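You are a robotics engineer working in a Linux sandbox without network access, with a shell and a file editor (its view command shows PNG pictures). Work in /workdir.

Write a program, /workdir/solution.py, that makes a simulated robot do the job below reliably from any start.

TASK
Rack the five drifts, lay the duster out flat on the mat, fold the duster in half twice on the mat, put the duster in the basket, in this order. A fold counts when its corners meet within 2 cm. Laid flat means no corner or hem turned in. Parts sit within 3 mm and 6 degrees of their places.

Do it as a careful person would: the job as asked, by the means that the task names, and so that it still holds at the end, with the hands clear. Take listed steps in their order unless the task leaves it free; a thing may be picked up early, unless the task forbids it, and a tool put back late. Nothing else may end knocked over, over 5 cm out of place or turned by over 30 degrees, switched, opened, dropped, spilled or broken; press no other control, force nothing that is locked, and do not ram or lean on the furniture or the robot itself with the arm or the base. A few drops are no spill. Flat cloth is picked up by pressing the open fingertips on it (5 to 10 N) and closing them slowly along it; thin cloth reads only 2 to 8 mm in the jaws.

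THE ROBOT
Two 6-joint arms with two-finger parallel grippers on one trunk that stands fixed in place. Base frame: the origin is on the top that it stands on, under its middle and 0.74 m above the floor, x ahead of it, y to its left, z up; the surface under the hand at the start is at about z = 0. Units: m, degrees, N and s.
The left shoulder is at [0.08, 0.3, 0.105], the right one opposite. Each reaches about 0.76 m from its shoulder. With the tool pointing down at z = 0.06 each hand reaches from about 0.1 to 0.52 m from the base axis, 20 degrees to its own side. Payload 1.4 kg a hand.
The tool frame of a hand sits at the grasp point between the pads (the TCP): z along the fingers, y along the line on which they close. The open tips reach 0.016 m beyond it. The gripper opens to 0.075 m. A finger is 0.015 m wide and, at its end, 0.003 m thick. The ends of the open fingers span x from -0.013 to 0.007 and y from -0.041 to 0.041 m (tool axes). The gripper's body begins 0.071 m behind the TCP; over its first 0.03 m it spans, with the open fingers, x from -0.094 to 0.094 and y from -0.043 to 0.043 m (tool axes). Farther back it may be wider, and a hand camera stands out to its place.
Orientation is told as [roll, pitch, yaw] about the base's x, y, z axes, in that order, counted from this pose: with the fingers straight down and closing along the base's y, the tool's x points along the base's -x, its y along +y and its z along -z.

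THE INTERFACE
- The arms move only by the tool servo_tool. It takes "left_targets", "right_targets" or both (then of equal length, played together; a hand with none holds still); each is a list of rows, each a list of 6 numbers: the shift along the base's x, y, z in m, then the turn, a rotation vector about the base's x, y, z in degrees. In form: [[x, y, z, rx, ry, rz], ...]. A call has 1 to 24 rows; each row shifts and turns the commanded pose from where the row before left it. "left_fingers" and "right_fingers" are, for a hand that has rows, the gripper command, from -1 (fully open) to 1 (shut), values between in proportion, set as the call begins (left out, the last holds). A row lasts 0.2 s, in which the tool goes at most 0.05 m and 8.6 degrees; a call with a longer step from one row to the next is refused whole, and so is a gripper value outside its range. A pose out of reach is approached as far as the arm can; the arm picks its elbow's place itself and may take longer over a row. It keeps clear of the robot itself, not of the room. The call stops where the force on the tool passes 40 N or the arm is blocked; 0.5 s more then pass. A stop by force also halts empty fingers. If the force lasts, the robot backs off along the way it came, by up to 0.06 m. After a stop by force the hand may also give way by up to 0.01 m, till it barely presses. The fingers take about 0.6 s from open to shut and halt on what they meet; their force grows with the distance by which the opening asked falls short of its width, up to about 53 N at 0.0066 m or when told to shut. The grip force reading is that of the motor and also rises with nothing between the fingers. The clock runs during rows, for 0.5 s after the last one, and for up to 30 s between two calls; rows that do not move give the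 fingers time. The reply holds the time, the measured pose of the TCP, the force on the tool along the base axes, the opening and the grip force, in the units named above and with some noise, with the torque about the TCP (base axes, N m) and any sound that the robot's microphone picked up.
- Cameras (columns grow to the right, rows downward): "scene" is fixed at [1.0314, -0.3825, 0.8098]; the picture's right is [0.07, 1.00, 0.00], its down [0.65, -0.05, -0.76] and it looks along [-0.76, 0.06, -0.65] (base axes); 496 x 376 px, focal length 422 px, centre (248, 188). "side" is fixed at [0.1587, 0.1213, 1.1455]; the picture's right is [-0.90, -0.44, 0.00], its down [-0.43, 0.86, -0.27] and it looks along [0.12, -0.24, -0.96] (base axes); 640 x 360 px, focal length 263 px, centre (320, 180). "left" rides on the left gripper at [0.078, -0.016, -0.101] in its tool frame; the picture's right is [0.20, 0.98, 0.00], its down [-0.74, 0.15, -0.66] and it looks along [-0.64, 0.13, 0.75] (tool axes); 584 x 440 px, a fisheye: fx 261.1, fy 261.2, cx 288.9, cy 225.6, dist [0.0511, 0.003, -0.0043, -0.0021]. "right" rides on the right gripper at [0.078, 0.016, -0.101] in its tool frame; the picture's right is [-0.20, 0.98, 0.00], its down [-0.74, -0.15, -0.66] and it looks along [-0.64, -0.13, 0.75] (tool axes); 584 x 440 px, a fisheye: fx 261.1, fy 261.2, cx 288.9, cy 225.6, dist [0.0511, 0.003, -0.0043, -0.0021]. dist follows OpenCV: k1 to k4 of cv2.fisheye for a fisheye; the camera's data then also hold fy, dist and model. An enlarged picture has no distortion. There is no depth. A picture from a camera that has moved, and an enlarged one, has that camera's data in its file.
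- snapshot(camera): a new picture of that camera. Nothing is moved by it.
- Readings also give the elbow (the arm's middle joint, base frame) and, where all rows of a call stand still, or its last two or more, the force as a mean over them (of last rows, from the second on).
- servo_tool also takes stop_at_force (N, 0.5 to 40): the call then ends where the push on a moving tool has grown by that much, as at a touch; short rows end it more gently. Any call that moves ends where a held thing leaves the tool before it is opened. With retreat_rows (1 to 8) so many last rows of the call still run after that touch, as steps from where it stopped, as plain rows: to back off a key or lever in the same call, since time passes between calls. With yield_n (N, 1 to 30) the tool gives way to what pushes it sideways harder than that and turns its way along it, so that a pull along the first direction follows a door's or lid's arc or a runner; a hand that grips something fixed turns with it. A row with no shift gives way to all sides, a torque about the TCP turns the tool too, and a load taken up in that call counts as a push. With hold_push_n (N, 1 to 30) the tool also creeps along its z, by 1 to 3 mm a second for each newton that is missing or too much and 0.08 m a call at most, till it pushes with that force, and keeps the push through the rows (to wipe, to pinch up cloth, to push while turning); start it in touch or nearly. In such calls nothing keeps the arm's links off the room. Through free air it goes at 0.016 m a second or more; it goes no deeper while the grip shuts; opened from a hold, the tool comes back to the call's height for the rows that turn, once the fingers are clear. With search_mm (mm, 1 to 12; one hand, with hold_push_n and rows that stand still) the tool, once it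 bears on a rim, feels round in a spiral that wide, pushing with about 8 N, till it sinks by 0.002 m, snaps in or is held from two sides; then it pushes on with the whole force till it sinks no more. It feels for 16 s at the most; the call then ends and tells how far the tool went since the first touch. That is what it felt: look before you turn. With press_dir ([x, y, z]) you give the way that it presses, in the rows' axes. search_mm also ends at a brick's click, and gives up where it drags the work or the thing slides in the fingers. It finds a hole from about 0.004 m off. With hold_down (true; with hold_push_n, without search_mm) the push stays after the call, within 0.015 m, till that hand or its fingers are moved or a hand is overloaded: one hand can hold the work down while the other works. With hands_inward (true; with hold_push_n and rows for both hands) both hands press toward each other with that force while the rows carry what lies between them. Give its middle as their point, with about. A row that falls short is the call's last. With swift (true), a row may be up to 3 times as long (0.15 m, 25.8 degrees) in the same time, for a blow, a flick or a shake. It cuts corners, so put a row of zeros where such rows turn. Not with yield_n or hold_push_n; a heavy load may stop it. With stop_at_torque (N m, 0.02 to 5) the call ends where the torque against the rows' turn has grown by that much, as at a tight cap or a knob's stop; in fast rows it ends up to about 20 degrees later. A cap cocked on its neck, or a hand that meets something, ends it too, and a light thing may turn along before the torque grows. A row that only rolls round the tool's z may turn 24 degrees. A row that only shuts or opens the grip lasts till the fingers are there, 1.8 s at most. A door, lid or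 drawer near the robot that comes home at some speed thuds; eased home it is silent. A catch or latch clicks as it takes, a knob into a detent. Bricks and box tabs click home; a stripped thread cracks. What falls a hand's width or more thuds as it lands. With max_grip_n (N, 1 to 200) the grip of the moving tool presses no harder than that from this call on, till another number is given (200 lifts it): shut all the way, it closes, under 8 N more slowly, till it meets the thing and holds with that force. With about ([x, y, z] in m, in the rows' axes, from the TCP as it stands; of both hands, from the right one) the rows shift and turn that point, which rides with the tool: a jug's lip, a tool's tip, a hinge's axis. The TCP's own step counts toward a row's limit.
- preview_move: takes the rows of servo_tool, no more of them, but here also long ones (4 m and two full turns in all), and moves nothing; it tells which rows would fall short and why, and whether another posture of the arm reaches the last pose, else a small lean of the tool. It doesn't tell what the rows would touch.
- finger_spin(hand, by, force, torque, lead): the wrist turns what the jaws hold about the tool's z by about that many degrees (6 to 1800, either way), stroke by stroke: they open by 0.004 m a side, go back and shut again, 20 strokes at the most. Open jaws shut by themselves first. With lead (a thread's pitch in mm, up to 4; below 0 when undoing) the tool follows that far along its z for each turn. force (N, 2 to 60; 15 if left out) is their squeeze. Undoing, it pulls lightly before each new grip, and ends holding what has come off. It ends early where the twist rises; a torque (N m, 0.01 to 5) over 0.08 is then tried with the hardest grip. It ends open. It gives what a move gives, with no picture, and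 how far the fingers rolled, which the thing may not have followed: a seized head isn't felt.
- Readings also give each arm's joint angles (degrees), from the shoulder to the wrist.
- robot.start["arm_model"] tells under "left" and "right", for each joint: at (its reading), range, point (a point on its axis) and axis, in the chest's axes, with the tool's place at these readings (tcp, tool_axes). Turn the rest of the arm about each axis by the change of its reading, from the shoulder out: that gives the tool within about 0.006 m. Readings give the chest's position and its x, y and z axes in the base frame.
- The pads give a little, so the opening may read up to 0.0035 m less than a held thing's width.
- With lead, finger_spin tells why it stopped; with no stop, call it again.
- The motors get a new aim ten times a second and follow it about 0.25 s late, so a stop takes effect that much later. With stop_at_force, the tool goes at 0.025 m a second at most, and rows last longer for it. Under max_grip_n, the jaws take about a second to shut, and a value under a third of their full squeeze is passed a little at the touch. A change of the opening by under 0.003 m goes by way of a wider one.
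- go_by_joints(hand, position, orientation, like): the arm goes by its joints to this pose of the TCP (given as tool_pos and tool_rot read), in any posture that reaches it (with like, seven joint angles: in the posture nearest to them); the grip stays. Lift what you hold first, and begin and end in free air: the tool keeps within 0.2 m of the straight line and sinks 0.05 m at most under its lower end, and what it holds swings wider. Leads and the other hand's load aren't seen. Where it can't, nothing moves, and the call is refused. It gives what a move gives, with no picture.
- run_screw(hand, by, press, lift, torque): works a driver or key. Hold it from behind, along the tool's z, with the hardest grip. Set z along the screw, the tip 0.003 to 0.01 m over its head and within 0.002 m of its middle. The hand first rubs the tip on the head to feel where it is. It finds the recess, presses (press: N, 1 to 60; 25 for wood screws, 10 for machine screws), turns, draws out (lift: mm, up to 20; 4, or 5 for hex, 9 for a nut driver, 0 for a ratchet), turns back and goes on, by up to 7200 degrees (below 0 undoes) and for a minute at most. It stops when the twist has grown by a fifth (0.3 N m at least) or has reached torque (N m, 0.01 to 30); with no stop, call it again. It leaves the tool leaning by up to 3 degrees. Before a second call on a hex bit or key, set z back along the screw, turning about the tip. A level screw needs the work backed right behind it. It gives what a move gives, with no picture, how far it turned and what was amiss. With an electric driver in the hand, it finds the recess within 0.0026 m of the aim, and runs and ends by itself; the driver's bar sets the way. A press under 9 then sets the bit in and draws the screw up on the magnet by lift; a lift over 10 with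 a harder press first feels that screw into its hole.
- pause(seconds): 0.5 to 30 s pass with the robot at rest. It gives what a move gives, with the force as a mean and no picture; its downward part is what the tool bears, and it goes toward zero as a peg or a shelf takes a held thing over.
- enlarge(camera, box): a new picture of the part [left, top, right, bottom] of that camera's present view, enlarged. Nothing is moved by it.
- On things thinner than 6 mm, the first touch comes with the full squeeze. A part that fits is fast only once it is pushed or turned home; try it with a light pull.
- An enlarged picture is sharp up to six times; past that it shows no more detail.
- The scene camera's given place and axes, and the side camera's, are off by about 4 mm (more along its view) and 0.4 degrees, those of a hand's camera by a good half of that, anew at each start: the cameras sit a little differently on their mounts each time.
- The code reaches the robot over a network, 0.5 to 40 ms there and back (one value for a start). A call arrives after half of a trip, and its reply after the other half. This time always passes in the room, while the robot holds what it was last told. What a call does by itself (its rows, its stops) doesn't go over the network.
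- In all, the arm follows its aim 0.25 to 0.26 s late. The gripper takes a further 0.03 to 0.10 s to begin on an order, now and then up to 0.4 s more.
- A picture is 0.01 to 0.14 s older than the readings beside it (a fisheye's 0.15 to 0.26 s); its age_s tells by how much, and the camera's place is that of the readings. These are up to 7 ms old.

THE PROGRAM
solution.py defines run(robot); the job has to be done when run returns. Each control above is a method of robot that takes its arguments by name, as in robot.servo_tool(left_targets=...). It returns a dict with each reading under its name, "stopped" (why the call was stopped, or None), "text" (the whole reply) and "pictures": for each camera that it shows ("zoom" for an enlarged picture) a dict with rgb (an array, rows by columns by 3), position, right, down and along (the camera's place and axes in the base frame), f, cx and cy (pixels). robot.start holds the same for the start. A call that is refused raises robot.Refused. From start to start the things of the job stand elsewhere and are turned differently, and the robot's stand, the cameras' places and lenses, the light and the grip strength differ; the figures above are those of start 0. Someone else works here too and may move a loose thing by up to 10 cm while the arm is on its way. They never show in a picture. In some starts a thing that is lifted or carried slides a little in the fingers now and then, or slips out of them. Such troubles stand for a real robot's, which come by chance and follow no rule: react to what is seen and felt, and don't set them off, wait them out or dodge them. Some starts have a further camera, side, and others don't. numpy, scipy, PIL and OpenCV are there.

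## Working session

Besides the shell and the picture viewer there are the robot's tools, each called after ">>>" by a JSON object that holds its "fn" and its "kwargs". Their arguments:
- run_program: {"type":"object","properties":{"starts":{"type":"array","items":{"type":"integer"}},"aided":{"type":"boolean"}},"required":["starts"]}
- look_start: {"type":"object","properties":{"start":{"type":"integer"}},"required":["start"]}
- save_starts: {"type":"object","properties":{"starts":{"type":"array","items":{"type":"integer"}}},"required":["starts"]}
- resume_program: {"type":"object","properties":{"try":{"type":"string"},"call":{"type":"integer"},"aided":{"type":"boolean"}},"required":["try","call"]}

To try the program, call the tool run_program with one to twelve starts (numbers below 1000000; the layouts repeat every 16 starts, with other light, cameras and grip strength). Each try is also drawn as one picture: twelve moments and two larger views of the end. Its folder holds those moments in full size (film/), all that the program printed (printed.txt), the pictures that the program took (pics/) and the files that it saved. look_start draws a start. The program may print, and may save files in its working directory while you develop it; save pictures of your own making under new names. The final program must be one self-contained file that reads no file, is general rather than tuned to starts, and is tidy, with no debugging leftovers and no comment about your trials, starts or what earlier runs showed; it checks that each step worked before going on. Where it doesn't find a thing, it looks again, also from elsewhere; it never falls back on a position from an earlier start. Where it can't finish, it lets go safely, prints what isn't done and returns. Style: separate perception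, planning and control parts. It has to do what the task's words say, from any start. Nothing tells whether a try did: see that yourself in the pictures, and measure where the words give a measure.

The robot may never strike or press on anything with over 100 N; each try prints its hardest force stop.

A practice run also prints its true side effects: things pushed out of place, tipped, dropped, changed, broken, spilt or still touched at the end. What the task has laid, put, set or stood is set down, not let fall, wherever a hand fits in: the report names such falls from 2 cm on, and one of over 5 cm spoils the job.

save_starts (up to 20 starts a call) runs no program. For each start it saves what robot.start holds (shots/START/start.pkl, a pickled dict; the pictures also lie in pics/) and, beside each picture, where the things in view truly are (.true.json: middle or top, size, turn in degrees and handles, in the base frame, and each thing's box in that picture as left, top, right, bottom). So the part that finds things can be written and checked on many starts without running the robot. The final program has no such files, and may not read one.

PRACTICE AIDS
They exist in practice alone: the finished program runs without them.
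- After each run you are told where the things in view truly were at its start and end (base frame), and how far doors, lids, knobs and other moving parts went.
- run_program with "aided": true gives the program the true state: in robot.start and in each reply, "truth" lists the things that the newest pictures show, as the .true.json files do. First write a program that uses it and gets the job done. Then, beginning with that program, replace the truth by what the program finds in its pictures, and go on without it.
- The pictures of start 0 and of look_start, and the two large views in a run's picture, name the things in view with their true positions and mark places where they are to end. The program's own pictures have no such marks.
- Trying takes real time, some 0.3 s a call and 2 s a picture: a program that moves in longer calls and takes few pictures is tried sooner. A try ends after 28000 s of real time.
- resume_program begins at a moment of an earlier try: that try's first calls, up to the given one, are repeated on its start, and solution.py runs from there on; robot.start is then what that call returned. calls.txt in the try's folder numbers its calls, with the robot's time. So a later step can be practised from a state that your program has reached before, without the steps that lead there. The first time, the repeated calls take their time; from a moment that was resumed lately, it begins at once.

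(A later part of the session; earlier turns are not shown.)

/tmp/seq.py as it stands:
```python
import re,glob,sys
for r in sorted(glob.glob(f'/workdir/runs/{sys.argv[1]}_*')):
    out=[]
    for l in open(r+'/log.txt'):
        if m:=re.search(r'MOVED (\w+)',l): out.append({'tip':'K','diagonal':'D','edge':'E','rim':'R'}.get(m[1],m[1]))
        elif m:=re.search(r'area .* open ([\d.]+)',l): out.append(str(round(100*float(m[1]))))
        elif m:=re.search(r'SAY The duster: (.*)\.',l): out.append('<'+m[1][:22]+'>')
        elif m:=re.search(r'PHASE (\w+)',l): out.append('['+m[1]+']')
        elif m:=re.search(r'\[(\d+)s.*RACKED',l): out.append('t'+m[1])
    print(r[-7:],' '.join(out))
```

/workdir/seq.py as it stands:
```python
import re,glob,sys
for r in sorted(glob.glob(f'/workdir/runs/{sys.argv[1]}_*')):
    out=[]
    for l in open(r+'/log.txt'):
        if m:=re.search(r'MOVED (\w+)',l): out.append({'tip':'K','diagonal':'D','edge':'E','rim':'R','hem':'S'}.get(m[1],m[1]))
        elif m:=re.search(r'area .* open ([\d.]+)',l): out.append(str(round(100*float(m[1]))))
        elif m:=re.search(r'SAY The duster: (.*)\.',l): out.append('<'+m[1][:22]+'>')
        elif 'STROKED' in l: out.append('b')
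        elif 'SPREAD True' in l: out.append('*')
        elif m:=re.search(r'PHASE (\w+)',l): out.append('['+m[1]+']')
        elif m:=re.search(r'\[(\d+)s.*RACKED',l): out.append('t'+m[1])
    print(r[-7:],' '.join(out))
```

```bash
cd /workdir; cat src/45_duster.py; cat src/70_control.py
```

```text
# ======================================================================================
# Perception: the duster
# ======================================================================================

DUSTER_SIDE = 0.31
CHECK = DUSTER_SIDE / 4
CLOTH_LEVEL, FOLDED_LEVEL = MAT_TOP + 0.002, MAT_TOP + 0.005
OUTLINE_EXCESS = 0.002
TIP_RADIUS = 0.035


def is_duster(rgb):
    return (yellowness(rgb) > 0.27) & (greenness(rgb) < 0.02)


def duster_mask(views, places, z, witnesses=1):
    """Where at level z enough views show the duster, and none shows the mat or the table."""
    seen = bare = 0
    for view in views:
        rgb, shown = view.look_up(at_height(places, z))
        seen, bare = seen + (shown & is_duster(rgb)), bare + (shown & ~is_duster(rgb) & (rgb[..., 0] < 150))
    return (seen >= witnesses) & (bare == 0)


def red_lines(views, chart, level):
    """How strongly each cell of the chart shows a line of the duster's check; sharp and steep views count most."""
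    points, total, weights = at_height(chart.places(), level + 0.002), 0.0, 1e-6
    for view in views:
        rgb, shown = view.look_up(points)
        cloth = 1.0 * ndimage.binary_erosion(shown & is_duster(rgb), iterations=2)
        fine, broad = (ndimage.gaussian_filter(cloth * greenness(rgb), blur) / (ndimage.gaussian_filter(cloth, blur) + 1e-6)
                       for blur in np.array([0.001, 0.005]) / chart.cell)
        pixels = np.abs(np.linalg.det(np.stack(np.gradient(view.project(points), chart.cell, axis=(0, 1)), axis=-1)))
        slant = length(points[..., :2] - view.position[:2]) / view.position[2]
        weight = cloth * pixels / (1 + pixels * (0.002 * slant) ** 2)
        total, weights = total + weight * (broad - fine), weights + weight
    return total / weights


class Tip(NamedTuple):
    """A point where the outline sticks out. Cloth covers a quarter of a disc round a right-angled one."""
    point: np.ndarray
    inward: np.ndarray
    cover: float = 0.5
    rim_index: int = 0

    def deeper(self, depth):
        return self._replace(point=self.point + depth * self.inward)


class Crossing(NamedTuple):
    """Where two lines of the check cross, and the ways in which they run."""
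    point: np.ndarray
    ways: np.ndarray

    @property
    def corner(self):
        """The corner that lies one square of the check farther on."""
        return Tip(self.point + CHECK * self.ways.sum(axis=0), -unit(self.ways.sum(axis=0)), 0.25)


class Outline:
    """The duster as seen from above."""

    def __init__(self, chart, mask, views, level):
        self.chart, self.mask, self.views, self.level = chart, mask, views, level
        self.cells = chart.places()[mask]
        self.middle = self.cells.mean(axis=0)
        self.area = len(self.cells) * (chart.cell / DUSTER_SIDE) ** 2
        pixels = max(cv2.findContours(mask.astype(np.uint8), cv2.RETR_EXTERNAL, cv2.CHAIN_APPROX_NONE)[0], key=len)[:, 0]
        self.rim = chart.place(pixels)
        disc = length(Chart.around(np.zeros(2), TIP_RADIUS, chart.cell).places()) < TIP_RADIUS
        cover = read_at(mean_over(mask, disc), pixels) + np.linspace(0, 1e-5, len(pixels))
        sharpest = (cover == ndimage.minimum_filter1d(cover, int(0.07 / chart.cell), mode="wrap")) & (cover < 0.46)
        self.tips = [Tip(self.rim[i], self.inward_at(self.rim[i]), cover[i], i) for i in np.flatnonzero(sharpest)]

    def inward_at(self, point):
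        return unit(self.cells[length(self.cells - point) < 1.3 * TIP_RADIUS].mean(axis=0) - point)

    def rim_between(self, first, second):
        """The shorter stretch of the rim from one tip to another."""
        steps = int(wrap(second.rim_index - first.rim_index, len(self.rim)))
        return self.rim.take(first.rim_index + np.sign(steps) * np.arange(abs(steps) + 1), axis=0, mode="wrap")

    def bend_between(self, first, second):
        """How far the rim strays from the straight line between two tips."""
        return np.abs((self.rim_between(first, second) - first.point) @ across(unit(second.point - first.point))).max()

    def outermost(self, outward):
        """The point of the rim that lies farthest towards this bearing, or one for each of many."""
        return self.rim[np.argmax(self.rim @ heading(outward).T, axis=0)]

    def sides(self):
        """The width and the length of the smallest rectangle round the outline."""
        return np.sort(cv2.minAreaRect((1000 * self.rim).astype(np.float32))[1]) / 1000

    def tip_towards(self, outward):
        index = np.argmax(self.rim @ heading(outward))
        return min(self.tips, key=lambda tip: abs(wrap(tip.rim_index - index, len(self.rim))))

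    def nearest_inside(self, point, depth):
        """The place nearest to a point among those that lie this deep within the outline."""
        depths = ndimage.distance_transform_edt(self.mask)[self.mask] * self.chart.cell
        return self.cells[np.argmin(length(self.cells - point) + 10 * np.maximum(depth - depths, 0.0))]

    def yaw(self):
        """How far the check is turned."""
        lines = red_lines(self.views, Chart.around(self.middle, 0.13, 0.001), self.level)
        slope = ndimage.gaussian_filter(lines, 1.5, order=(1, 0)) + 1j * ndimage.gaussian_filter(lines, 1.5, order=(0, 1))
        return np.angle(np.sum(slope ** 4 / (np.abs(slope) ** 2 + 1e-12)), deg=True) / 4

    def crossing_near(self, place, yaw):
        """The crossing of the check that lies nearest to a place, with its lines running on about along and across `yaw`; or None."""
        chart, window = Chart.around(place, 0.12, 0.001), Chart.around(np.zeros(2), 0.04, 0.001).places()
        lines = np.minimum(red_lines(self.views, chart, self.level), 0.05)
        ways = heading(yaw + np.array([[0.0], [90.0]]) + np.arange(-24, 25))
        scores = np.array([[mean_over(lines, np.exp(-(window @ across(way) / 0.001) ** 2) * (length(window) < 0.04))
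                            for way in fan[::2]] for fan in ways])
        near = np.abs(Frame(place, yaw).to_local(chart.places())).max(axis=-1) < CHECK / 2
        strength = near * np.sqrt(scores.max(axis=1).clip(0.0).prod(axis=0))
        if strength.max() < 0.01:
            return None
        point = chart.places()[np.unravel_index(strength.argmax(), strength.shape)]
        rays = sum(read_at(lines, chart.pixel(point + step * ways)) for step in np.arange(0.01, 0.068, 0.002))
        return Crossing(point, ways[[0, 1], ndimage.gaussian_filter1d(rays, 1.5).argmax(axis=1)])

    def corner_crossing(self, corner, outward):
        """The upper layer's last crossing before a corner of the outline that points to this bearing; or None."""
        return self.crossing_near(corner - 1.7 * CHECK * heading(outward), outward - 45)

    def extent(self, start, way):
        """How far the outline goes on from a place within it."""
        cells = Frame(start, bearing(way)).to_local(self.cells)
        return np.sum((cells[:, 0] > 0) * np.maximum(1 - np.abs(cells[:, 1]) / 0.015, 0.0)) * self.chart.cell ** 2 / 0.015

    def margins(self, crossing):
        """How far lower layers stick out at the two hems that meet in the corner beyond this crossing."""
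        return np.array([self.extent(crossing.point + CHECK / 2 * other, way) - CHECK - OUTLINE_EXCESS
                         for way, other in (crossing.ways, crossing.ways[::-1])]).clip(0.0)


def cloth_chart(mat):
    return Chart(mat.frame.centre - [0.27, 0.36], mat.frame.centre + [0.27, 0.62], 0.0015)


def find_duster(views, mat, rack, level=CLOTH_LEVEL):
    """The duster's outline in these views, or None."""
    chart = cloth_chart(mat)
    places = chart.places()
    mask = duster_mask(views, places, level)
    for z in (0.012, 0.02):
        mask |= duster_mask(views, places, z, witnesses=3)
    mask &= (rack.beyond(places) > 0.012) & (places[..., 0] < mat.table_rim)
    mask = ndimage.binary_opening(ndimage.binary_fill_holes(ndimage.binary_closing(mask, iterations=2)))
    labels, count = ndimage.label(mask)
    sizes = np.bincount(labels[mask], minlength=1)
    return Outline(chart, labels == sizes.argmax(), views, level) if sizes.max() * chart.cell ** 2 > 0.004 else None


def has_moved(before, after, mat):
    """Whether the duster has left one place for another between two views of a fixed camera."""
    places = at_height(cloth_chart(mat).places()[::2, ::2], CLOTH_LEVEL)
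    (then, shown_then), (now, shown_now) = before.look_up(places), after.look_up(places)
    change = (shown_then & shown_now) * (1 * is_duster(now) - is_duster(then))
    return all(ndimage.binary_erosion(change == sign).sum() > 25 for sign in (-1, 1))


def line_offset(view, pose, opening):
    """How far along the tool's y a line of the check lies from the middle between the open fingertips, which stand on the cloth."""
    offsets = np.linspace(-0.016, 0.016, 65)

    def colours(x, y, z):
        strip = box_points(x + np.linspace(-0.002, 0.002, 5), y + offsets, (z,))
        return view.look_up(pose.position + strip.reshape(5, -1, 3) @ pose.axes.T)[0].mean(axis=0)

    edges = sum(side * ndimage.gaussian_filter1d(colours(0.004, -side * opening / 2, 0.009)[:, 0], 2, order=1) for side in (-1, 1))
    redness = ndimage.gaussian_filter1d(greenness(colours(*TIP)), 3, order=2, mode="nearest")
    return offsets[redness.argmax()] - offsets[edges.argmax()]


def is_spread(outline):
    """Whether the outline is the full square, with no corner or hem missing."""
    corners = outline.outermost(outline.yaw() + np.arange(45, 360, 90))
    return (outline.area > 1.015 and length(corners - np.roll(corners, 1, axis=0)).min() > 0.3
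            and length(corners[:2] - corners[2:]).min() > 0.43)


def open_corners(outline):
    """For both ends of a halved duster: the upper corner, and how far beyond it the lower one is seen to lie; or None."""
    yaw = outline.yaw()
    right, left = (outline.crossing_near(outline.middle + CHECK * heading(yaw + 2 * side), yaw + side - 45) for side in (-45, 45))
    if not (right and left and 0.42 < outline.area < 0.62):
        return None
    (right_side, right_hem), (left_hem, left_side) = outline.margins(right), outline.margins(left)
    aside = (left_side - right_side) * heading(yaw + 90)
    return [(right.corner, right_hem * heading(yaw) + aside), (left.corner, left_hem * heading(yaw) + aside)]


def overshoot(outline, corner):
    """How far the upper half of a duster folded twice reaches past this open corner of the lower half.

    The check tells it for the top layer, which lies a little to one side of the hidden one; failing that, the outline's middle does.
    """
    crossing = outline.crossing_near(corner - CHECK, 0.0)
    return crossing.corner.point - corner - [0.004, -0.003] if crossing else 2 * (outline.middle + CHECK - corner)


def is_quartered(outline, open_bearing):
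    """Whether the outline is a square of half the side, with the upper layer reaching into its open corner."""
    corner = outline.outermost(open_bearing)
    crossing = outline.crossing_near(outline.middle, bearing(corner - outline.middle) - 45)
    return crossing and length(crossing.corner.point - corner) < 0.016 and outline.sides()[1] < 0.177 and outline.area > 0.23


# ======================================================================================
# Control
# ======================================================================================

FAST, SLOW, CREEP = 0.2, 0.1, 0.03
TRAVEL_HEIGHT = 0.1
MOST_SHORTFALL = 0.02
JOINT_LAG = np.array([0.35, 1.15, 1.15, 1.1, 0.8, 0.8])


class Arm:
    """One arm: what it reads, where it truly is, and how far each joint's command leads its reading."""

    def __init__(self, hand, reply):
        self.hand = hand
        self.error = ArmError(hand)
        self.lag = JOINT_LAG.copy()
        self.lead = np.zeros(6)
        self.free = True
        self.take_readings(reply)

    def take_readings(self, reply):
        axes = Rotation.from_euler("xyz", reply[f"{self.hand}_tool_rot"], degrees=True).as_matrix() @ FINGERS_DOWN
        self.read = Pose(np.array(reply[f"{self.hand}_tool_pos"]), axes)
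        self.angles = joint_angles(self.hand, self.read)
        self.opening = reply[f"{self.hand}_grip_width"]

    @property
    def pose(self):
        return self.read.changed(self.error.of_tool(self.read))

    def angles_for(self, pose):
        """What the joints read when the tool truly is at this pose."""
        read = pose
        for _ in range(3):
            read = pose.changed(-self.error.of_tool(read))
        return np.clip(joint_angles(self.hand, within_reach(self.hand, read, 3.0)), JOINT_LOW + 2, JOINT_HIGH - 3)

    def commands_for(self, course):
        """The joint commands, from the present one on, that lead the joints along a course in spite of friction."""
        lead, commands = np.clip(self.lead, -self.lag, self.lag), [self.angles + self.lead]
        for angles, change in zip(course, np.diff(course, axis=0, prepend=[self.angles])):
            lead = np.clip(lead + 60 * change * np.abs(change), -self.lag, self.lag)
            commands.append(np.clip(angles + lead, JOINT_LOW, JOINT_HIGH - 1))
        return np.array(commands)

    def note_move(self, reply, command, free):
        """Takes in the reply to a move that ended at this command. Moves through free air show how great the lags are."""
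        before, lead_before = self.angles, self.lead
        self.take_readings(reply)
        self.error.forget_play(np.abs(self.angles - before))
        lead = np.zeros(6) if reply["stopped"] else command - self.angles
        if free and self.free:
            turned_back = (lead * lead_before < -0.2 * self.lag ** 2) & ((self.angles - before) * lead > 0.1 * self.lag)
            self.lag = np.clip(self.lag + 0.4 * turned_back * (np.abs(lead) - self.lag), 0.6 * JOINT_LAG, 1.4 * JOINT_LAG)
        self.lead, self.free = np.clip(lead, -self.lag, self.lag) if free else lead, free


class Rig:
    """The robot, moved in true poses and giving pictures that are tied to the table."""

    def __init__(self, robot):
        self.robot = robot
        self.arms = {hand: Arm(hand, robot.start) for hand in HANDS}
        self.fixed = {name: View(picture) for name, picture in robot.start["pictures"].items() if name not in HANDS}
        self.slab = None

    def pose(self, hand):
        return self.arms[hand].pose

    def poses(self):
        return {hand: self.pose(hand) for hand in HANDS}

    def opening(self, hand):
        return self.arms[hand].opening

    def servo(self, rows, opening, **options):
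        """Sends each hand's rows; `opening` is None, one width for all of these hands or a width for each."""
        for hand in rows:
            options[f"{hand}_targets"] = np.asarray(rows[hand], float).tolist()
            if opening is not None:
                width = opening[hand] if isinstance(opening, dict) else opening
                options[f"{hand}_fingers"] = float(np.clip(1 - 2 * width / JAW_SPAN, -1, 1))
        return self.robot.servo_tool(**options)

    def move(self, paths, speed=FAST, opening=None, free=True, onward=False, **options):
        """Takes each hand through its poses, to end in free air or in touch. Returns whether the move ran to its end.

        A move `onward` begins at its first pose, which the hand was told before and may not have reached.
        """
        courses = {hand: np.array([self.arms[hand].angles, *map(self.arms[hand].angles_for, path)][onward:])
                   for hand, path in paths.items()}
        courses, now = timed(courses, speed), {hand: arm.read for hand, arm in self.arms.items()}
        room = gap_between_arms({**now, **{hand: tool_pose(hand, course) for hand, course in courses.items()}}).min()
        if room < min(ARM_SPARE / 3, gap_between_arms(now) - 0.005):
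            return False
        commands = in_short_rows({hand: self.arms[hand].commands_for(course) for hand, course in courses.items()})
        done, rows, shortfall = 0, len(next(iter(commands.values()))) - 1, 0.0
        while done < rows:
            reply = self.servo({hand: rows_along(hand, angles[done:done + 25]) for hand, angles in commands.items()}, opening, **options)
            short = re.search(r"out of reach.*?row (\d+).*?short by ([\d.]+) m", reply["text"])
            done = done + int(short[1]) if short else min(done + 24, rows)
            for hand, angles in commands.items():
                self.arms[hand].note_move(reply, angles[done], free and not short)
            shortfall += max(float(short[2]), 0.003) if short else 0.0
            if reply["stopped"] or shortfall > MOST_SHORTFALL:
                return False
        return True

    def line(self, *stations, speed=SLOW, **options):
        """Takes the hands straight from station to station, each a pose for every hand that moves."""
        now = self.poses()
        paths = {hand: straight(hand, now[hand], *(station[hand] for station in stations), count=2 + 6 // len(stations))
                 for hand in stations[0]}
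        return self.move(steered(paths, now), speed, **options)

    def travel(self, goals, opening=None):
        """Takes the hands to their goals, over all that lies on the table."""
        def raised(poses):
            return {hand: within_reach(hand, pose.moved(max(TRAVEL_HEIGHT - pose.at(TIP)[2], 0.0) * UP))
                    for hand, pose in poses.items()}

        now = self.poses()
        above_now, above_goals = raised({hand: now[hand] for hand in goals}), raised(goals)
        return all(self.move({hand: straight(hand, now[hand], above_now[hand], count=3) + path
                              + straight(hand, above_goals[hand], goals[hand], count=3)
                              for hand, path in paths.items()}, opening=opening)
                   for paths in swings({**now, **above_now}, above_goals))

    def withdraw(self, goals):
        """Takes the open hands to their goals; arms that are hemmed in first make room."""
        for _ in range(4):
            if self.travel(goals, JAW_SPAN):
                return
            for hand in goals:
                self.move({hand: [roomier(hand, self.poses())]}, SLOW)

    def settle(self, goals, within=0.002, tries=3):
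        """Corrects what is left between the hands, in free air, and their goals."""
        for _ in range(tries):
            off = {hand: [goal] for hand, goal in goals.items() if length(goal.at(TIP) - self.pose(hand).at(TIP)) > within}
            if not off:
                break
            self.move(off, CREEP)

    def hold(self, hands, rows=1, opening=None, shift=(0.0, 0.0), **options):
        """Keeps the hands' commands as they are, but for a level shift, for some rows. Returns whether they all ran."""
        reply = self.servo({hand: np.tile([*shift, 0, 0, 0, 0], (rows, 1)) / rows for hand in hands}, opening, **options)
        for hand in hands:
            self.arms[hand].take_readings(reply)
        return not reply["stopped"]

    def tie_to(self, slab):
        """Has all further pictures tied to this slab, or to none."""
        self.slab = slab
        for arm in self.arms.values():
            arm.error.loosen()

    def view(self, camera, picture):
        view = View(picture)
        view.hide(TRUNK_PARTS)
        for hand, arm in self.arms.items():
            view.hide(arm_parts(hand, arm.read if hand == camera else arm.pose, arm.opening, hand != camera))
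        if camera in HANDS:
            self.arms[camera].error.learn(view, self.arms[camera].read, self.slab)
        elif self.slab:
            tie(view, self.slab, view.position, np.zeros(6), np.diag(np.repeat([0.008, 1.1], 3) ** 2))
        return view

    def look(self, camera):
        return self.view(camera, self.robot.snapshot(camera=camera)["pictures"][camera])

    def look_closer(self, camera, point, radius):
        """An enlarged view of what lies within `radius` of a point."""
        whole = self.look(camera) if camera in HANDS else self.fixed[camera]
        size = np.array(whole.clear.shape[::-1])
        pixels = whole.project(point + at_height(radius * heading(np.arange(0, 360, 30)), 0.0))
        half = min((np.ptp(pixels, axis=0) / size).max(), 1.0) * size / 2
        middle = np.clip((pixels.min(axis=0) + pixels.max(axis=0)) / 2, half, size - half)
        box = np.append(middle - half, middle + half).round().astype(int).tolist()
        return self.view(camera, self.robot.enlarge(camera=camera, box=box)["pictures"]["zoom"])


def rows_along(hand, angles):
    return tool_pose(hand, angles[:-1]).step_to(tool_pose(hand, angles[1:]))


def in_short_rows(commands):
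    """Each hand's joint commands, with more put in wherever a row would be too long for the robot."""
    rows = np.array([rows_along(hand, angles) for hand, angles in commands.items()])
    pieces = 1 + np.maximum(length(rows[..., :3]) / 0.049, length(rows[..., 3:]) / 8.4).max(axis=0).astype(int)
    return {hand: np.vstack([angles[:1], *(np.linspace(a, b, n + 1)[1:] for a, b, n in zip(angles, angles[1:], pieces))])
            for hand, angles in commands.items()}
```

```bash
cd /workdir; cat exp/k0.py exp/z4.py exp/t1.py exp/t4.py exp/devlib.py exp/g0.py exp/r0.py exp/w0.py exp/m1.py; cat mk var; cat dev.py
```

```text
def ex(s): return dict(mat=s.mat.frame.__dict__,rack=s.rack.frame.__dict__)
def spread():
    t=SPY.truth.get('duster')
    if not t: return ''
    c=np.array(t['own_corners']); return ' '.join(f'{i}{j}:{1000*length(c[i]-c[j]):.0f}' for i,j in itertools.combinations(range(4),2) if length(c[i]-c[j])<0.1)+f' open {t["lies_open"]}'
PHASE=['state']
def before(cls,name):
    old=getattr(cls,name)
    def deco(f):
        def g(s,*a,**k):
            f(s,*a,**k); return old(s,*a,**k)
        setattr(cls,name,g)
    return deco
for _n in ('flatten','fold','fold_again','stow'):
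    @before(Dusting,_n)
    def _(s,*a,_n=_n): PHASE[0]='state' if _n=='flatten' else _n; log('PHASE',_n,spread())
@after(Dusting,'stow')
def _(s,r,*a): log('PHASE done',spread())
@after(Dusting,'glance')
def _(s,r,*a):
    cloth_truth('STATE'); keep(PHASE[0],s.views,**ex(s))
    if r: log('  area',round(r.area,2),mm(r.sides()),spread(),*([[(mm(t.point),round(float(t.cover),2)) for t in r.tips]] if PHASE[0]=='state' else []))
KIND=[None]
def noted(f):
    def g(*a):
        move=f(*a)
        if move: KIND[0]=move.kind; log('MOVED',move.kind,True,{h:(mm(g.spot),round(g.yaw),round(float(np.degrees(np.arccos(min(1,-g.pose.axes[2,2]))))),round(float(g.opening),3),round(g.cost)) for h,g in move.grips.items()})
        return move
    return g
laying=noted(laying); drawing_out=noted(drawing_out)
@after(Dusting,'stroke')
def _(s,r,starts,ends,*a): log('STROKED',{h:(mm(starts[h]),mm(ends[h]-starts[h]),mm(s.rig.pose(h).at(TIP)[:2]-ends[h])) for h in ends})
@after(Dusting,'shut_on_cloth')
def _(s,r,hands,*a): log('  shut',{h:(s.rig.opening(h),SPY.last[h+'_grasp_force']) for h in hands})
@before(Dusting,'shut_on_cloth')
def _(s,hands,*a):
    log('  down',{h:(mm(s.rig.pose(h).at(TIP)),tilt(s.rig,h)) for h in hands})
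_lo=line_offset
def line_offset(v,p,w):
    r=_lo(v,p,w); log('  SAY line',mm(p.at(TIP)),'x offset',mm(r*p.axes[0,1])); keep('tip',[v],pose=(p.position,p.axes)); return r
@after(Rig,'move')
def _(s,r,*a,**k):
    if STROKING[0] and k.get('free') is False: log('  drag',r,{h:(mm(s.pose(h).at(TIP)),SPY.last[h+'_wrist_force'],s.arms[h].angles.round().tolist(),s.arms[h].lead.round().tolist()) for h in a[0]})
STROKING=[0]
before(Dusting,'stroke')(lambda *a:STROKING.insert(0,1)); after(Dusting,'stroke')(lambda *a:STROKING.insert(0,0))
_oc=open_corners
def open_corners(o):
    r=_oc(o); t=SPY.truth.get('duster')
    if r and t:
        c=np.array(t['own_corners'])
        for k,(corner,shift) in enumerate(r):
            p=c[np.argsort(length(c[:,:2]-corner.point))[:2]]; p=p[p[:,2].argsort()]
            log('  OPEN',k,mm(shift),'true',mm(p[0]-p[1]),'upper err',mm(corner.point-p[1,:2]))
    return r
def layers(ref=None):
    t=SPY.truth.get('duster')
    if not t: return ''
    c=np.array(t['own_corners']); c=c[c[:,2].argsort()]; ref=c[:,:2].mean(axis=0) if ref is None else ref
    return f'{(1000*(c-at_height(ref,0.0))).round().astype(int).tolist()} max {round(1000*max(length(a-b) for a in c for b in c))} xy {round(1000*max(length((a-b)[:2]) for a in c for b in c))}'
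_ov=overshoot
def overshoot(o,corner):
    r=_ov(o,corner); log('  OVER',mm(r),'crease',mm(2*(o.outermost(-45)[1]-corner[1]+OUTLINE_EXCESS)+DUSTER_SIDE),layers(corner)); return r
_iq=is_quartered
def is_quartered(o,b):
    r=_iq(o,b); corner=o.outermost(b); cr=o.crossing_near(o.middle,bearing(corner-o.middle)-45)
    log('  QUART',bool(r),cr and round(1000*length(cr.corner.point-corner)),mm(o.sides()),round(o.area,3),layers()); return r
@before(Dusting,'pat')
def _(s,*a): s.rig.look('scene'); log('PATTED before',layers())
@after(Dusting,'release')
def _(s,r,*a):
    if PHASE[0]=='stow':
        s.rig.withdraw({RIGHT:lookout(RIGHT,s.mat)}); keep('basket',[s.rig.look_closer(c,at_height(s.basket.frame.centre,0.0),0.17) for c in ('scene',RIGHT)],basket=s.basket.frame.__dict__,**ex(s)); log('BASKET',layers())
@after(Dusting,'scoop')
def _(s,r,*a): s.rig.look('scene'); log('SCOOPED',s.rig.opening(RIGHT),layers())
VAR=dict(side=1)
WAY=[[(-110,-250,90,-53,0,0)],[(-60,-215,135,-25,10,0)],[(-25,-163,153,5,15,0)],[(-12,-110,160,22,15,20)],[(-15,-60,155,24,15,30)],[(-17,-46,132,24,15,30)],[(-60,-42,115,48,20,50)],[(-100,-40,78,70,25,60)],[(-124,-31,18,90,30,30)]]
IDS={}
def rel(tag=''):
    t=SPY.truth['duster']; c=np.array(t['own_corners'])
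    if not IDS:
        o=np.argsort(c[:,1]); r=sorted(o[:2],key=lambda i:c[i,2]); l=sorted(o[2:],key=lambda i:c[i,2]); IDS.update(D=r[0],C=r[1],A=l[0],B=l[1],ref=c[l].mean(axis=0)*[1,1,0])
    q=(1000*(c-IDS['ref'])).round().astype(int)
    log('SAY',tag,*[k+str(q[IDS[k]].tolist()).replace(' ','') for k in 'DC'+'AB'*bool(np.abs(q[[IDS['A'],IDS['B']],:2]).max()>5)],'D-C',str((q[IDS['D']]-q[IDS['C']]).tolist()).replace(' ',''),'max',round(1000*max(length(a-b) for a in c for b in c)))
def go(D,corner,part):
    rig=D.rig; st=[{RIGHT:holding_at(RIGHT,corner+[x/1000,y/1000],z/1000,*r)} for x,y,z,*r in part]
    D.carry(st); rig.look(RIGHT); rig.settle(st[-1],0.004,1)
    keep('z',[rig.look_closer('scene',at_height(corner-[0.04,0.09],0.05),0.14)])
    if VAR.get('side'): keep('z',[rig.look_closer(LEFT,at_height(corner-[0.05,0.06],0.05),0.13)])
    rel(str(part[-1]).replace(' ',''))
def begin(robot):
    D=setup(robot); rig=D.rig
    D.holding={RIGHT}; PHASE[0]='x'; upper,shift=open_corners(D.outline())[1]; corner=upper.point+shift/2
    rel(); log('SAY corner err',mm(corner-IDS['ref'][:2]))
    if VAR.get('side'): rig.travel({LEFT:holding_at(LEFT,corner+[-0.1,0.13],0.085,-90,55,-80)},JAW_SPAN)
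    return D,corner
def main(robot):
    D,corner=begin(robot)
    for part in VAR.get('way',WAY): go(D,corner,part)
VAR=dict()
def main(robot):
    D=setup(robot); D.history=['hem','back']
    D.fold_again(D.fold(D.survey())); D.stow(D.take_up())
VAR=dict()
@after(Rig,"hold")
def _(s,r,hands,*a,**k):
    if 'shift' in k: log('  step',r,mm(s.pose(RIGHT).at(TIP)+[s.opening(RIGHT)/2,0,0]),tilt(s,RIGHT),s.opening(RIGHT),SPY.last['right_grasp_force'],mm(k['shift'][0]))
def main(robot):
    globals().update(VAR)
    D=setup(robot); PHASE[0]='fold_again'; D.stow(D.take_up())


# ---------------- development only ----------------
import pickle, time, traceback
real_run=run
np.set_printoptions(suppress=True,linewidth=200,precision=3)
_LOG=open('log.txt','w')
def log(*a): print(f'[{SPY.t:.0f}s #{SPY.n}]',*a,file=_LOG,flush=True)
class Spy:
    def __init__(s,robot):
        global SPY; SPY=s
        s.r=robot; s.Refused=robot.Refused; s.start=dict(robot.start); s.t=0; s.n=0; s.truth={}; s.last={}; s.t0=time.time()
        s.see(s.start)
        if 'left_tool_pos' not in s.start: s.start.update({k:v for k,v in s.pause(seconds=0.5).items() if k!='pictures'})
        s.start['pictures']=dict(s.start.get('pictures') or {}); s.start['pictures'].pop('zoom',None)
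        if 'scene' not in s.start['pictures']:
            for c in ('scene','side'): s.start['pictures'].update(s.snapshot(camera=c)['pictures'])
        s.start['pictures']=dict(sorted(s.start['pictures'].items()))
    def see(s,r):
        s.t=r.get('time_s',s.t); s.last.update({k:v for k,v in r.items() if k!='pictures'})
        for t in r.get('truth') or []: s.truth[t['name']]=t
    def __getattr__(s,name):
        def f(**k):
            r=getattr(s.r,name)(**k); s.n+=1; s.see(r)
            if r.get('stopped'): log('  STOPPED:',r['stopped'])
            for l in r['text'].split('\n'):
                if not l.startswith(('left_','right_','time_s','chest','taken','left joints','right joints','stops so','stopped in')) and 'times;' not in l: log('  txt:',l[:200],*([r.get('left_joint angles'),r.get('right_joint angles')] if 'reach' in l else []))
            return r
        return f
def pack(v):
    d=dict(v.__dict__); d['rgb']=cv2.imencode('.png',v.rgb.astype(np.uint8))[1]; d['clear']=cv2.imencode('.png',v.clear)[1]; return d
def keep(tag,views,**extra):
    with open('views.pkl','ab') as f: pickle.dump((tag,SPY.n,[pack(v) for v in views],dict(SPY.truth),extra),f)
def cloth_truth(tag=''):
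    t=SPY.truth.get('duster')
    if t: log(tag,'TRUE',t['own_corners'],t['lies_open'],t['top_z']); return np.array(t['own_corners'])
def show(rig,h,tag=''):
    log(tag,h,rig.pose(h).at(TIP),'w',rig.opening(h),'F',SPY.last.get(h+'_wrist_force'),'g',SPY.last.get(h+'_grasp_force'))
def run(robot):
    try: main(Spy(robot))
    except Exception as e:
        log(traceback.format_exc()); print('CRASH',repr(e)[:200],[(f.name,f.lineno) for f in traceback.extract_tb(e.__traceback__)][-4:])
    print('real',round(time.time()-SPY.t0),'cpu',round(time.process_time()))
def setup(robot):
    rig=Rig(robot)
    mat=find_slab(Mat,rig.look_closer('scene',np.array([0.22,-0.25,0]),0.35),Chart.around(np.array([0.22,-0.25]),0.35,0.005)) or Mat(Frame(np.array(SPY.truth['mat']['top'][:2]),0.0)); rig.tie_to(mat)
    rack=Rack(Frame(mat.frame.centre+[-0.005,-0.335],0.0))
    return Dusting(rig,mat,rack)
def racked(robot):
    rig=Rig(robot); rack=search_for(rig,Rack,np.array([0.24,-0.6]),0.24,(-88,-40,-65))
    try:
        if not globals().get('SKIP'): Racking(rig,rack).run()
    except GiveUp as e: print('Not racked',e)
    log('RACKED')
    return Dusting(rig,search_for(rig,Mat,np.array([0.22,-0.25]),0.35,(-47,0,30)),rack)
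def corner_tips(o):
    """near-right, far-right, far-left, near-left"""
    return [max(o.tips,key=lambda t:t.point@d) for d in ([-1,-1],[1,-1],[1,1],[-1,1])]
def peek(D,tag='peek'): keep(tag,[D.rig.look_closer('scene',at_height(D.mat.frame.centre+[0.08,0],0.05),0.27)],mat=D.mat.frame.__dict__); cloth_truth(tag)
@after(Rig,"hold")
def _(s,r,hands,*a,**k):
    if 'hold_push_n' in k and k.get('opening') is None: log('  press',{h:(mm(s.pose(h).at(TIP)),SPY.last[h+'_wrist_force'][2],tilt(s,h)) for h in hands})
def tilt(rig,h): return round(float(np.degrees(rig.pose(h).axes[2,1])),1)
def true_drift(i,rack):
    t=SPY.truth.get(DRIFT_NAMES[i]+' bearing drift')
    if t and 'mat' in SPY.truth: return at_height(rack.frame.to_base(np.array(t['centre'][:2])-SPY.truth['mat']['top'][:2]+[0.005,0.335]),t['centre'][2]),t['tilt']
    return np.full(3,np.nan),None
mm=lambda v:(1000*np.asarray(v)).round(1).tolist()
def after(cls,name):
    old=getattr(cls,name)
    def deco(f):
        def g(s,*a,**k):
            r=old(s,*a,**k); f(s,r,*a,**k); return r
        setattr(cls,name,g)
    return deco
_print=print
def print(*a,**k):
    if 'file' in k or str(a[0]).startswith(('real','CRASH','Not','Done')): _print(*a,**k)
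    if 'file' not in k: log('SAY',*a)
@after(Racking,'survey')
def _(s,r): log('SURVEY',s.rack.filled*1,[(i,round(1000*float(np.nan_to_num(length(d.centre-true_drift(i,s.rack)[0])))),round(float(np.degrees(np.arccos(d.axis[2]))))) for i,d in s.drifts.items() if not s.rack.filled[i]])
@after(Racking,'between_fingers')
def _(s,r,d,doubt):
    P=s.rig.pose(RIGHT); t,tl=true_drift(d.index,s.rack); b=(r or d.in_tool(P)).in_base(P)
    log('  FING',d.index,'NONE' if r is None else '','chg',mm(b.foot-d.foot),'err',mm(b.centre-t),'tilt',tl,round(float(np.degrees(np.arccos(min(1,b.axis[2])))),1),'slant',round(slant(b.in_tool(P))),'head',mm(b.in_tool(P).head))
@after(Rig,'line')
def _(s,r,*a,**k):
    R=globals().get('RK')
    if R and R.held and k.get('speed')==CREEP: log('  DOWN',mm(R.held.in_base(s.pose(RIGHT)).foot-at_height(R.rack.socket(R.held.index),0)),SPY.last['right_wrist_force'])
@after(Racking,'__init__')
def _(s,r,*a): globals()['RK']=s
def zoom(D,tag='z',r=0.2,cams=('scene',),p=None):
    p=at_height(flat_place(D.mat)+[0.06,0],0.04) if p is None else p
    for c in cams: keep(tag,[D.rig.look_closer(c,p,r)])
    cloth_truth(tag); log(spread())
def main(robot): real_run(robot)
@before(Dusting,'survey')
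def _(s,*a):
    if SPY.t>750 and PHASE[0]=='state': raise GiveUp('time')
#!/bin/bash
# ./mk eN  -> dev build ; ./mk -> final build
cd /workdir
if [ -z "$1" ]; then cat src/*.py > solution.py; else cat src/*.py exp/devlib.py $(for a in "$@"; do echo exp/$a.py; done) > solution.py; fi
python3 lint.py
#!/bin/bash
# ./var file "k=v,..."  : sets VAR in exp/file and builds
cd /workdir; sed -i "s/^VAR=dict(.*/VAR=dict($2)/" exp/$1.py; ./mk r0 g0 k0 w0 $3 $1
"""offline helpers"""
import glob,pickle,sys,json,time
for _f in sorted(glob.glob('/workdir/src/*.py')): exec(compile(open(_f).read(),_f,'exec'))
np.set_printoptions(suppress=True,linewidth=200,precision=4)
def shots(run):
    out=[]
    with open(f'/workdir/runs/{run}/shots.pkl','rb') as f:
        while True:
            try: tag,cam,pic,st=pickle.load(f)
            except EOFError: break
            pic['rgb']=cv2.imdecode(pic['rgb'],1); out.append((tag,cam,pic,st))
    return out
def pose_of(st,h): return Pose(np.array(st[h+'_tool_pos']),Rotation.from_euler('xyz',st[h+'_tool_rot'],degrees=True).as_matrix()@FINGERS_DOWN)
def view_of(pic,st):
    v=View(pic)
    for h in HANDS: v.hide(arm_parts(h,pose_of(st,h),st[h+"_grip_width"],False))
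    return v
def tile(ims,cols,out='/workdir/my/m.png',w=None,labels=None):
    ims=[np.ascontiguousarray(np.clip(i,0,255).astype(np.uint8)) for i in ims]
    ims=[np.dstack([i]*3) if i.ndim==2 else i for i in ims]
    if w: ims=[cv2.resize(i,(w,i.shape[0]*w//i.shape[1]),interpolation=cv2.INTER_AREA) for i in ims]
    if labels:
        for i,l in zip(ims,labels): cv2.putText(i,str(l),(2,11),0,0.4,(0,0,0),2); cv2.putText(i,str(l),(2,11),0,0.4,(255,255,255),1)
    H=max(i.shape[0] for i in ims);W=max(i.shape[1] for i in ims)
    ims=[np.pad(i,((0,H-i.shape[0]),(0,W-i.shape[1]),(0,0))) for i in ims]
    while len(ims)%cols: ims.append(ims[0]*0)
    cv2.imwrite(out,np.vstack([np.hstack(ims[i:i+cols]) for i in range(0,len(ims),cols)])[:,:,::-1])
def true(st,name): return next(t for t in st['truth'] if t['name'].startswith(name))
def kept(run):
    out=[]
    with open(f'/workdir/runs/{run}/views.pkl','rb') as f:
        while True:
            try: tag,n,vs,truth,extra=pickle.load(f)
            except EOFError: break
            out.append((tag,n,vs,truth,extra))
    return out
def unpack(d):
    v=View.__new__(View); v.__dict__.update(d); v.rgb=cv2.imdecode(d['rgb'],1).astype(np.float32); v.clear=cv2.imdecode(d['clear'],0); return v
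def top(v,chart,z=0.004):
    rgb,sh=v.look_up(at_height(chart.places(),z)); return rgb*(0.45+0.55*sh[...,None])
def states(run,which=(0,),w=230,tag_='state',cell=0.0015):
    ims=[];lab=[]
    for tag,n,vs,truth,ex in kept(run):
        if tag!=tag_: continue
        c=ex['mat']['centre']; ch=Chart(c-[0.17,0.27],c+[0.28,0.3],cell)
        for k in which:
            im=np.ascontiguousarray(top(unpack(vs[k]),ch))
            for i,p in enumerate(truth.get('duster',{}).get('own_corners',[])): cv2.putText(im,str(i),tuple((ch.pixel(p)+[-6,6]).astype(int).tolist()),0,0.6,(0,160,255),2)
            ims.append(im); lab.append(f'{run[9:]} #{n} {truth.get("duster",{}).get("lies_open","")}')
    return ims,lab
def pic(path):
    d=json.load(open(path[:-4]+'.json')); d['rgb']=cv2.imread(path)[:,:,::-1]; return View(d)
NAMES=['red','purple','blue','green','orange']
def rack_of(ex): return Rack(Frame(**ex['rack']))
def true_drifts(tr,rack):
    r0=np.array(tr['mat']['top'][:2])+[-0.005,-0.335]
    return [(Drift(i,at_height(rack.frame.to_base(np.array(tr[n+' bearing drift']['centre'][:2])-r0),tr[n+' bearing drift']['centre'][2]),UP),tr[n+' bearing drift']['tilt']) for i,n in enumerate(NAMES)]
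def raws(run,k=0,tag_='state'):
    R=[(unpack(vs[k]).rgb,f'{run[9:]} #{n} {tr.get("duster",{}).get("lies_open","")}') for tag,n,vs,tr,ex in kept(run) if tag==tag_ and len(vs)>k]
    return [r[0] for r in R],[r[1] for r in R]
def state(run,n0):
    for tag,n,vs,tr,ex in kept(run):
        if n==n0 and tag=='state':
            mat=Mat(Frame(**ex['mat'])); views=[unpack(v) for v in vs]
            return find_duster(views,mat,rack_of(ex)),mat,views,tr
def replay(move,mat,verbose=True):
    now={h:lookout(h,mat) for h in HANDS}; now.update({h:g.pose.moved(0.03*UP) for h,g in move.grips.items()})
    for stations in move.stretches:
        paths={h:straight(h,now[h],*(s[h] for s in stations),count=2+6//len(stations)) for h in stations[0]}
        paths=steered(paths,now)
        for i in range(len(paths[RIGHT])):
            now={**now,**{h:p[i] for h,p in paths.items()}}
            if verbose: print(' '.join(f'{h[0]} {now[h].at(TIP).round(2)} {joint_angles(h,now[h]).round().astype(int)} b{gap_to_body(h,now[h]):.3f}' for h in paths),f'gap {gap_between_arms(now):.3f}')
        if verbose: print()
def story(run):
    """top views of the states, labelled with the move that led to each"""
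    import re
    ev=[(int(m[1]),(m[3] or 's')[0]+('!' if m[4]=='False' else '')) for m in re.finditer(r'#(\d+)\] (MOVED (\w+) (\w+)|STROKED)',open(f'/workdir/runs/{run}/log.txt').read())]
    ims,lab=states(run); out=[]
    for l in lab:
        n=int(l.split('#')[1].split()[0]); b=[k for m,k in ev if m<n]; out.append(l+' '+(b[-1].upper() if b else ''))
    return ims,out
def film(run,cols=4,w=420,k=0):
    R=[(unpack(vs[min(k,len(vs)-1)]).rgb,f'{run[9:]} #{n} {tag}') for tag,n,vs,tr,ex in kept(run)]
    tile([r[0] for r in R],cols,w=w,labels=[r[1] for r in R])
def cached():
    for run,n,chart,bits,shape,ex,tr,b in pickle.load(open('/tmp/states.pkl','rb')):
        mask=np.unpackbits(bits)[:shape[0]*shape[1]].reshape(shape).astype(bool)
        yield run,n,Outline(chart,mask,[],CLOTH_LEVEL),Mat(Frame(**ex['mat'])),tr,Basket(Frame(np.array(b['centre'][:2]),b['yaw']))
def worst(move,mat):
    now={h:lookout(h,mat) for h in HANDS}; now.update({h:g.pose.moved(0.03*UP) for h,g in move.grips.items()}); out=[]
    for stations in move.stretches:
        paths=steered({h:straight(h,now[h],*(s[h] for s in stations),count=2+6//len(stations)) for h in stations[0]},now)
        c=timed({h:joint_angles(h,Pose.stacked([now[h]]+p)) for h,p in paths.items()},0.14); P={h:tool_pose(h,a) for h,a in c.items()}
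        out.append((min(gap_to_body(h,p).min() for h,p in P.items()),min(joint_room(h,p).min() for h,p in P.items()),gap_between_arms({**now,**P}).min()))
        now={**now,**{h:p[-1] for h,p in paths.items()}}
    return np.array(out)
def stories(run,starts,low=0.0,per=12,cols=6,w=260,skip=0):
    I=[];L=[]
    for s in starts:
        ims,lab=story(f'{run}_start{s}')
        sel=[(i,l[:-1]+'b' if l[-1]=='S' else l) for k,(i,l) in enumerate(zip(ims,lab)) if (float(l.split()[2])>low or l[-1] in 'DE') and not (k+1<len(lab) and lab[k+1].split()[-1]==l.split()[-1] and l.split()[-1] in 'EH' and float(lab[k+1].split()[2])>0.5)][skip:skip+per]
        pad=-len(sel)%cols
        I+=[i for i,l in sel]+[sel[0][0]*0]*pad; L+=[l for i,l in sel]+['']*pad
    tile(I,cols,w=w,labels=L)
def moves(run):
    """(kind, n of state before, n of last state before the next pinch move, open before, open after)"""
    import re
    txt=open(f'/workdir/runs/{run}/log.txt').read()
    mv=[(int(m[1]),m[2]) for m in re.finditer(r'#(\d+)\] MOVED (\w+)',txt)]
    st=[(n,tr.get('duster',{}).get('lies_open')) for tag,n,vs,tr,ex in kept(run) if tag=='state']
    out=[]
    for (n,k),(n2,_) in zip(mv,mv[1:]+[(1e9,'')]):
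        b=[s for s in st if s[0]<=n][-1]; a=[s for s in st if n<s[0]<=n2]
        if a: out.append((k,b,a))
    return out
def tops(run,ns,cell=0.0016):
    out={}
    for tag,n,vs,truth,ex in kept(run):
        if tag=='state' and n in ns:
            c=flat_place(Mat(Frame(**ex['mat']))); ch=Chart(c-[0.19,0.24],c+[0.21,0.24],cell); im=np.ascontiguousarray(top(unpack(vs[0]),ch))
            for i,p in enumerate(truth.get('duster',{}).get('own_corners',[])): cv2.putText(im,str(i),tuple((ch.pixel(np.minimum(p[:2],0.47))+[-6,6]).astype(int).tolist()),0,0.6,(0,160,255),2)
            out[n]=(im,f'{run[9:]} #{n} {truth.get("duster",{}).get("lies_open","")}')
    return [out[n] for n in ns]
def runs(k): return sorted(r.split('/')[-1] for r in glob.glob(f'/workdir/runs/{k}_*'))
def triples(batch,kind,test,cols=9,w=215,limit=15,skip=0):
    """before / just after / last state of the moves of a kind"""
    T=[tops(run,[b[0],a[0][0],a[-1][0]]) for run in runs(batch) for k,b,a in moves(run) if k==kind and test(b,a)]
    print(len(T)); T=sum(T[skip:skip+limit],[]); tile([t[0] for t in T],cols,w=w,labels=[t[1] for t in T])
```

```bash
cd /workdir; python3 seq.py 138 | cut -c1-260; python3 seq.py 139 | cut -c1-260
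```

```text
tart130 [flatten] 20 K 48 K 41 K 57 D 37 K 48 D 46 E 65 61 b 79 b 80 b 82 S 51 <too little of it lies > 39 K 43 D 45 E 43 <too little of it lies > 26 K
tart131 [flatten] 19 K 32 K 34 D 45 E 56 51 b 64 b 76 b 76 S 55 50 b 78 b 80 b 79 S 62 59 b 74 b 72 b 72 S 63
tart132 [flatten] 25 K 32 K 45 D 51 E 63 60 b 78 b 79 b 79 S <the fingers missed it> 77 b 76 b 76 b 76 S 64 61 b 93 b 93 S 79 74 b
tart133 [flatten] 20 K 27 K 31 K 56 K 37 D 45 E 57 59 b 89 b 91 b 91 S 69 64 b 94 b 99 b 98 S 75 72 b 99 b
tart134 [flatten] 19 K <the move was cut short> 21 K 33 K 32 D 33 K 36 K 30 K 30 D 32 K 30 D 24 K 34 D 45 E 54 50 b 77 b 79 b 78 S 63
tart135 [flatten] 19 K 31 K 45 D 46 E 28 <too little of it lies > 28 K 42 D 48 E 59 53 b 77 b 77 b 78 S 60 58 b 82 b 81 b 82 S 65 61 b 78 b
tart136 [flatten] 20 K 31 K 46 D 46 E 51 46 b 48 b 73 b 78 S 67 62 b 100 b 99 [fold] fold 51 [fold_again] 27 27 26 26 26 26 <the second fold is not> [flatten] 26 K 27 K 30 K
tart137 [flatten] 20 K 41 D 45 E <the fingers missed it> 27 K 37 D 47 E 51 50 b 71 b 73 b 72 S 66 62 b 100 [fold] fold 49 [fold_again] 26 27 26 26 26 26 <the second fold is not> [flatten] 26 K
tart138 [flatten] 23 K 52 D 44 E 69 63 b 83 b 100 [fold] fold 50 [fold_again] 27 27 27 [stow] [done]
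tart139 [flatten] 21 K 26 K 36 D 47 E 55 52 b 81 b 77 b 76 S 66 64 b 75 b 73 b 72 S 67 63 b 84 b 83 b 81 S 68 63 b
tart140 [flatten] 18 K 31 K 52 D 45 E 74 69 b 95 b 98 b 98 [fold] fold 49 [fold_again] 26 25 24 25 24 24 <the second fold is not> [flatten] 24 K 20 K 22 K 30 K 35 D 48 E <too little of it lies >
tart141 [flatten] 21 K 38 K 40 D 48 E 62 <too little of it lies > 41 K 47 D 47 E 59 55 b 63 b 75 b 77 S 61 60 b 81 b 90 b
tart142 [flatten] 19 K 37 K 44 D 46 E 74 67 b 100 K 51 D 45 E 79 72 b 100 K 52 D 45 E 22 <too little of it lies > 16 K 27 K 37 D 47 E 59
tart143 [flatten] 20 K 47 D 46 E 77 69 b 98 [fold] fold <the fingers missed it> [flatten] 94 S 83 80 b 100 [fold] fold 50 [fold_again] 26 26 26 26 25 27 27 [stow] [done]
tart144 [flatten] 20 K 31 K 36 D 49 E <it is not where it was> 49 D 50 E 72 68 b 97 b 96 S 77 73 b 99 [fold] fold 51 [fold_again] 27 27 [stow] [done]
tart145 [flatten] 23 K 31 K 33 D 44 K 53 D 47 E 31 <too little of it lies > 18 K 50 D 40 E 70 65 b
tart146 [flatten] 20 K 33 K 33 D 39 E 69 63 b 96 b 92 S 81 76 b 100 S 72 69 b 100 [fold] fold 51 [fold_again] 27 27 27 27 27 27 27 27 <the second fold is not> [flatten] 27 K 49 D
tart147 [flatten] 19 K 37 K 34 D 29 K 43 K 26 K 31 D 44 E 69 64 b 99 b 100 S 80 77 b 99 [fold] fold 49 [fold_again] 26 25 25 26 26 26 26 26 [stow] [done]
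tart148 [flatten] 25 K 24 K 40 D 49 E 81 74 b 100 [fold] fold 50 [fold_again] 27 26 27 28 27 28 28 28 <the second fold is not> [flatten] 28 K 44 D 50 E 76 69 b 100 [fold] fold 51 [fold_again] 27 27 [stow] [done]
tart149 [flatten] 20 K 26 K 39 K 46 D 45 E 80 74 b 95 S 76 71 b 97 S 79 73 b 95 S 78 73 b 97 b 93 S 82 77 b
tart150 [flatten] 19 K <the move was cut short> 19 K 19 K 19 K 19 K 19 D 19 E 19 <too little of it lies > 19 K 19 K 19 D 19 E 19 19 b 19 K 19 D
tart151 [flatten] 19 K 40 K 42 D 46 E 73 67 b 97 S 76 71 b 98 S 77 72 b 98 b 100 [fold] fold 50 [fold_again] 27 27 [stow] [done]
tart152 [flatten] 20 K 51 D 46 E 26 <too little of it lies > 24 K 59 D 45 E 75 67 b 99 S 74 69 b 100 S 73 69 b 98 S 77 76 b 98 b 99 [fold] fold 50 [fold_again] 27 27 [stow] [done]
tart153 [flatten] 20 K 34 K 44 K 25 K 39 D 49 E 61 58 b 85 K 44 D 45 E 75 67 b 96 b 94 S 79 76 b 99 [fold] fold 50 [fold_again] 26 26 27 [stow] <it does not lie folded> [flatten]
```

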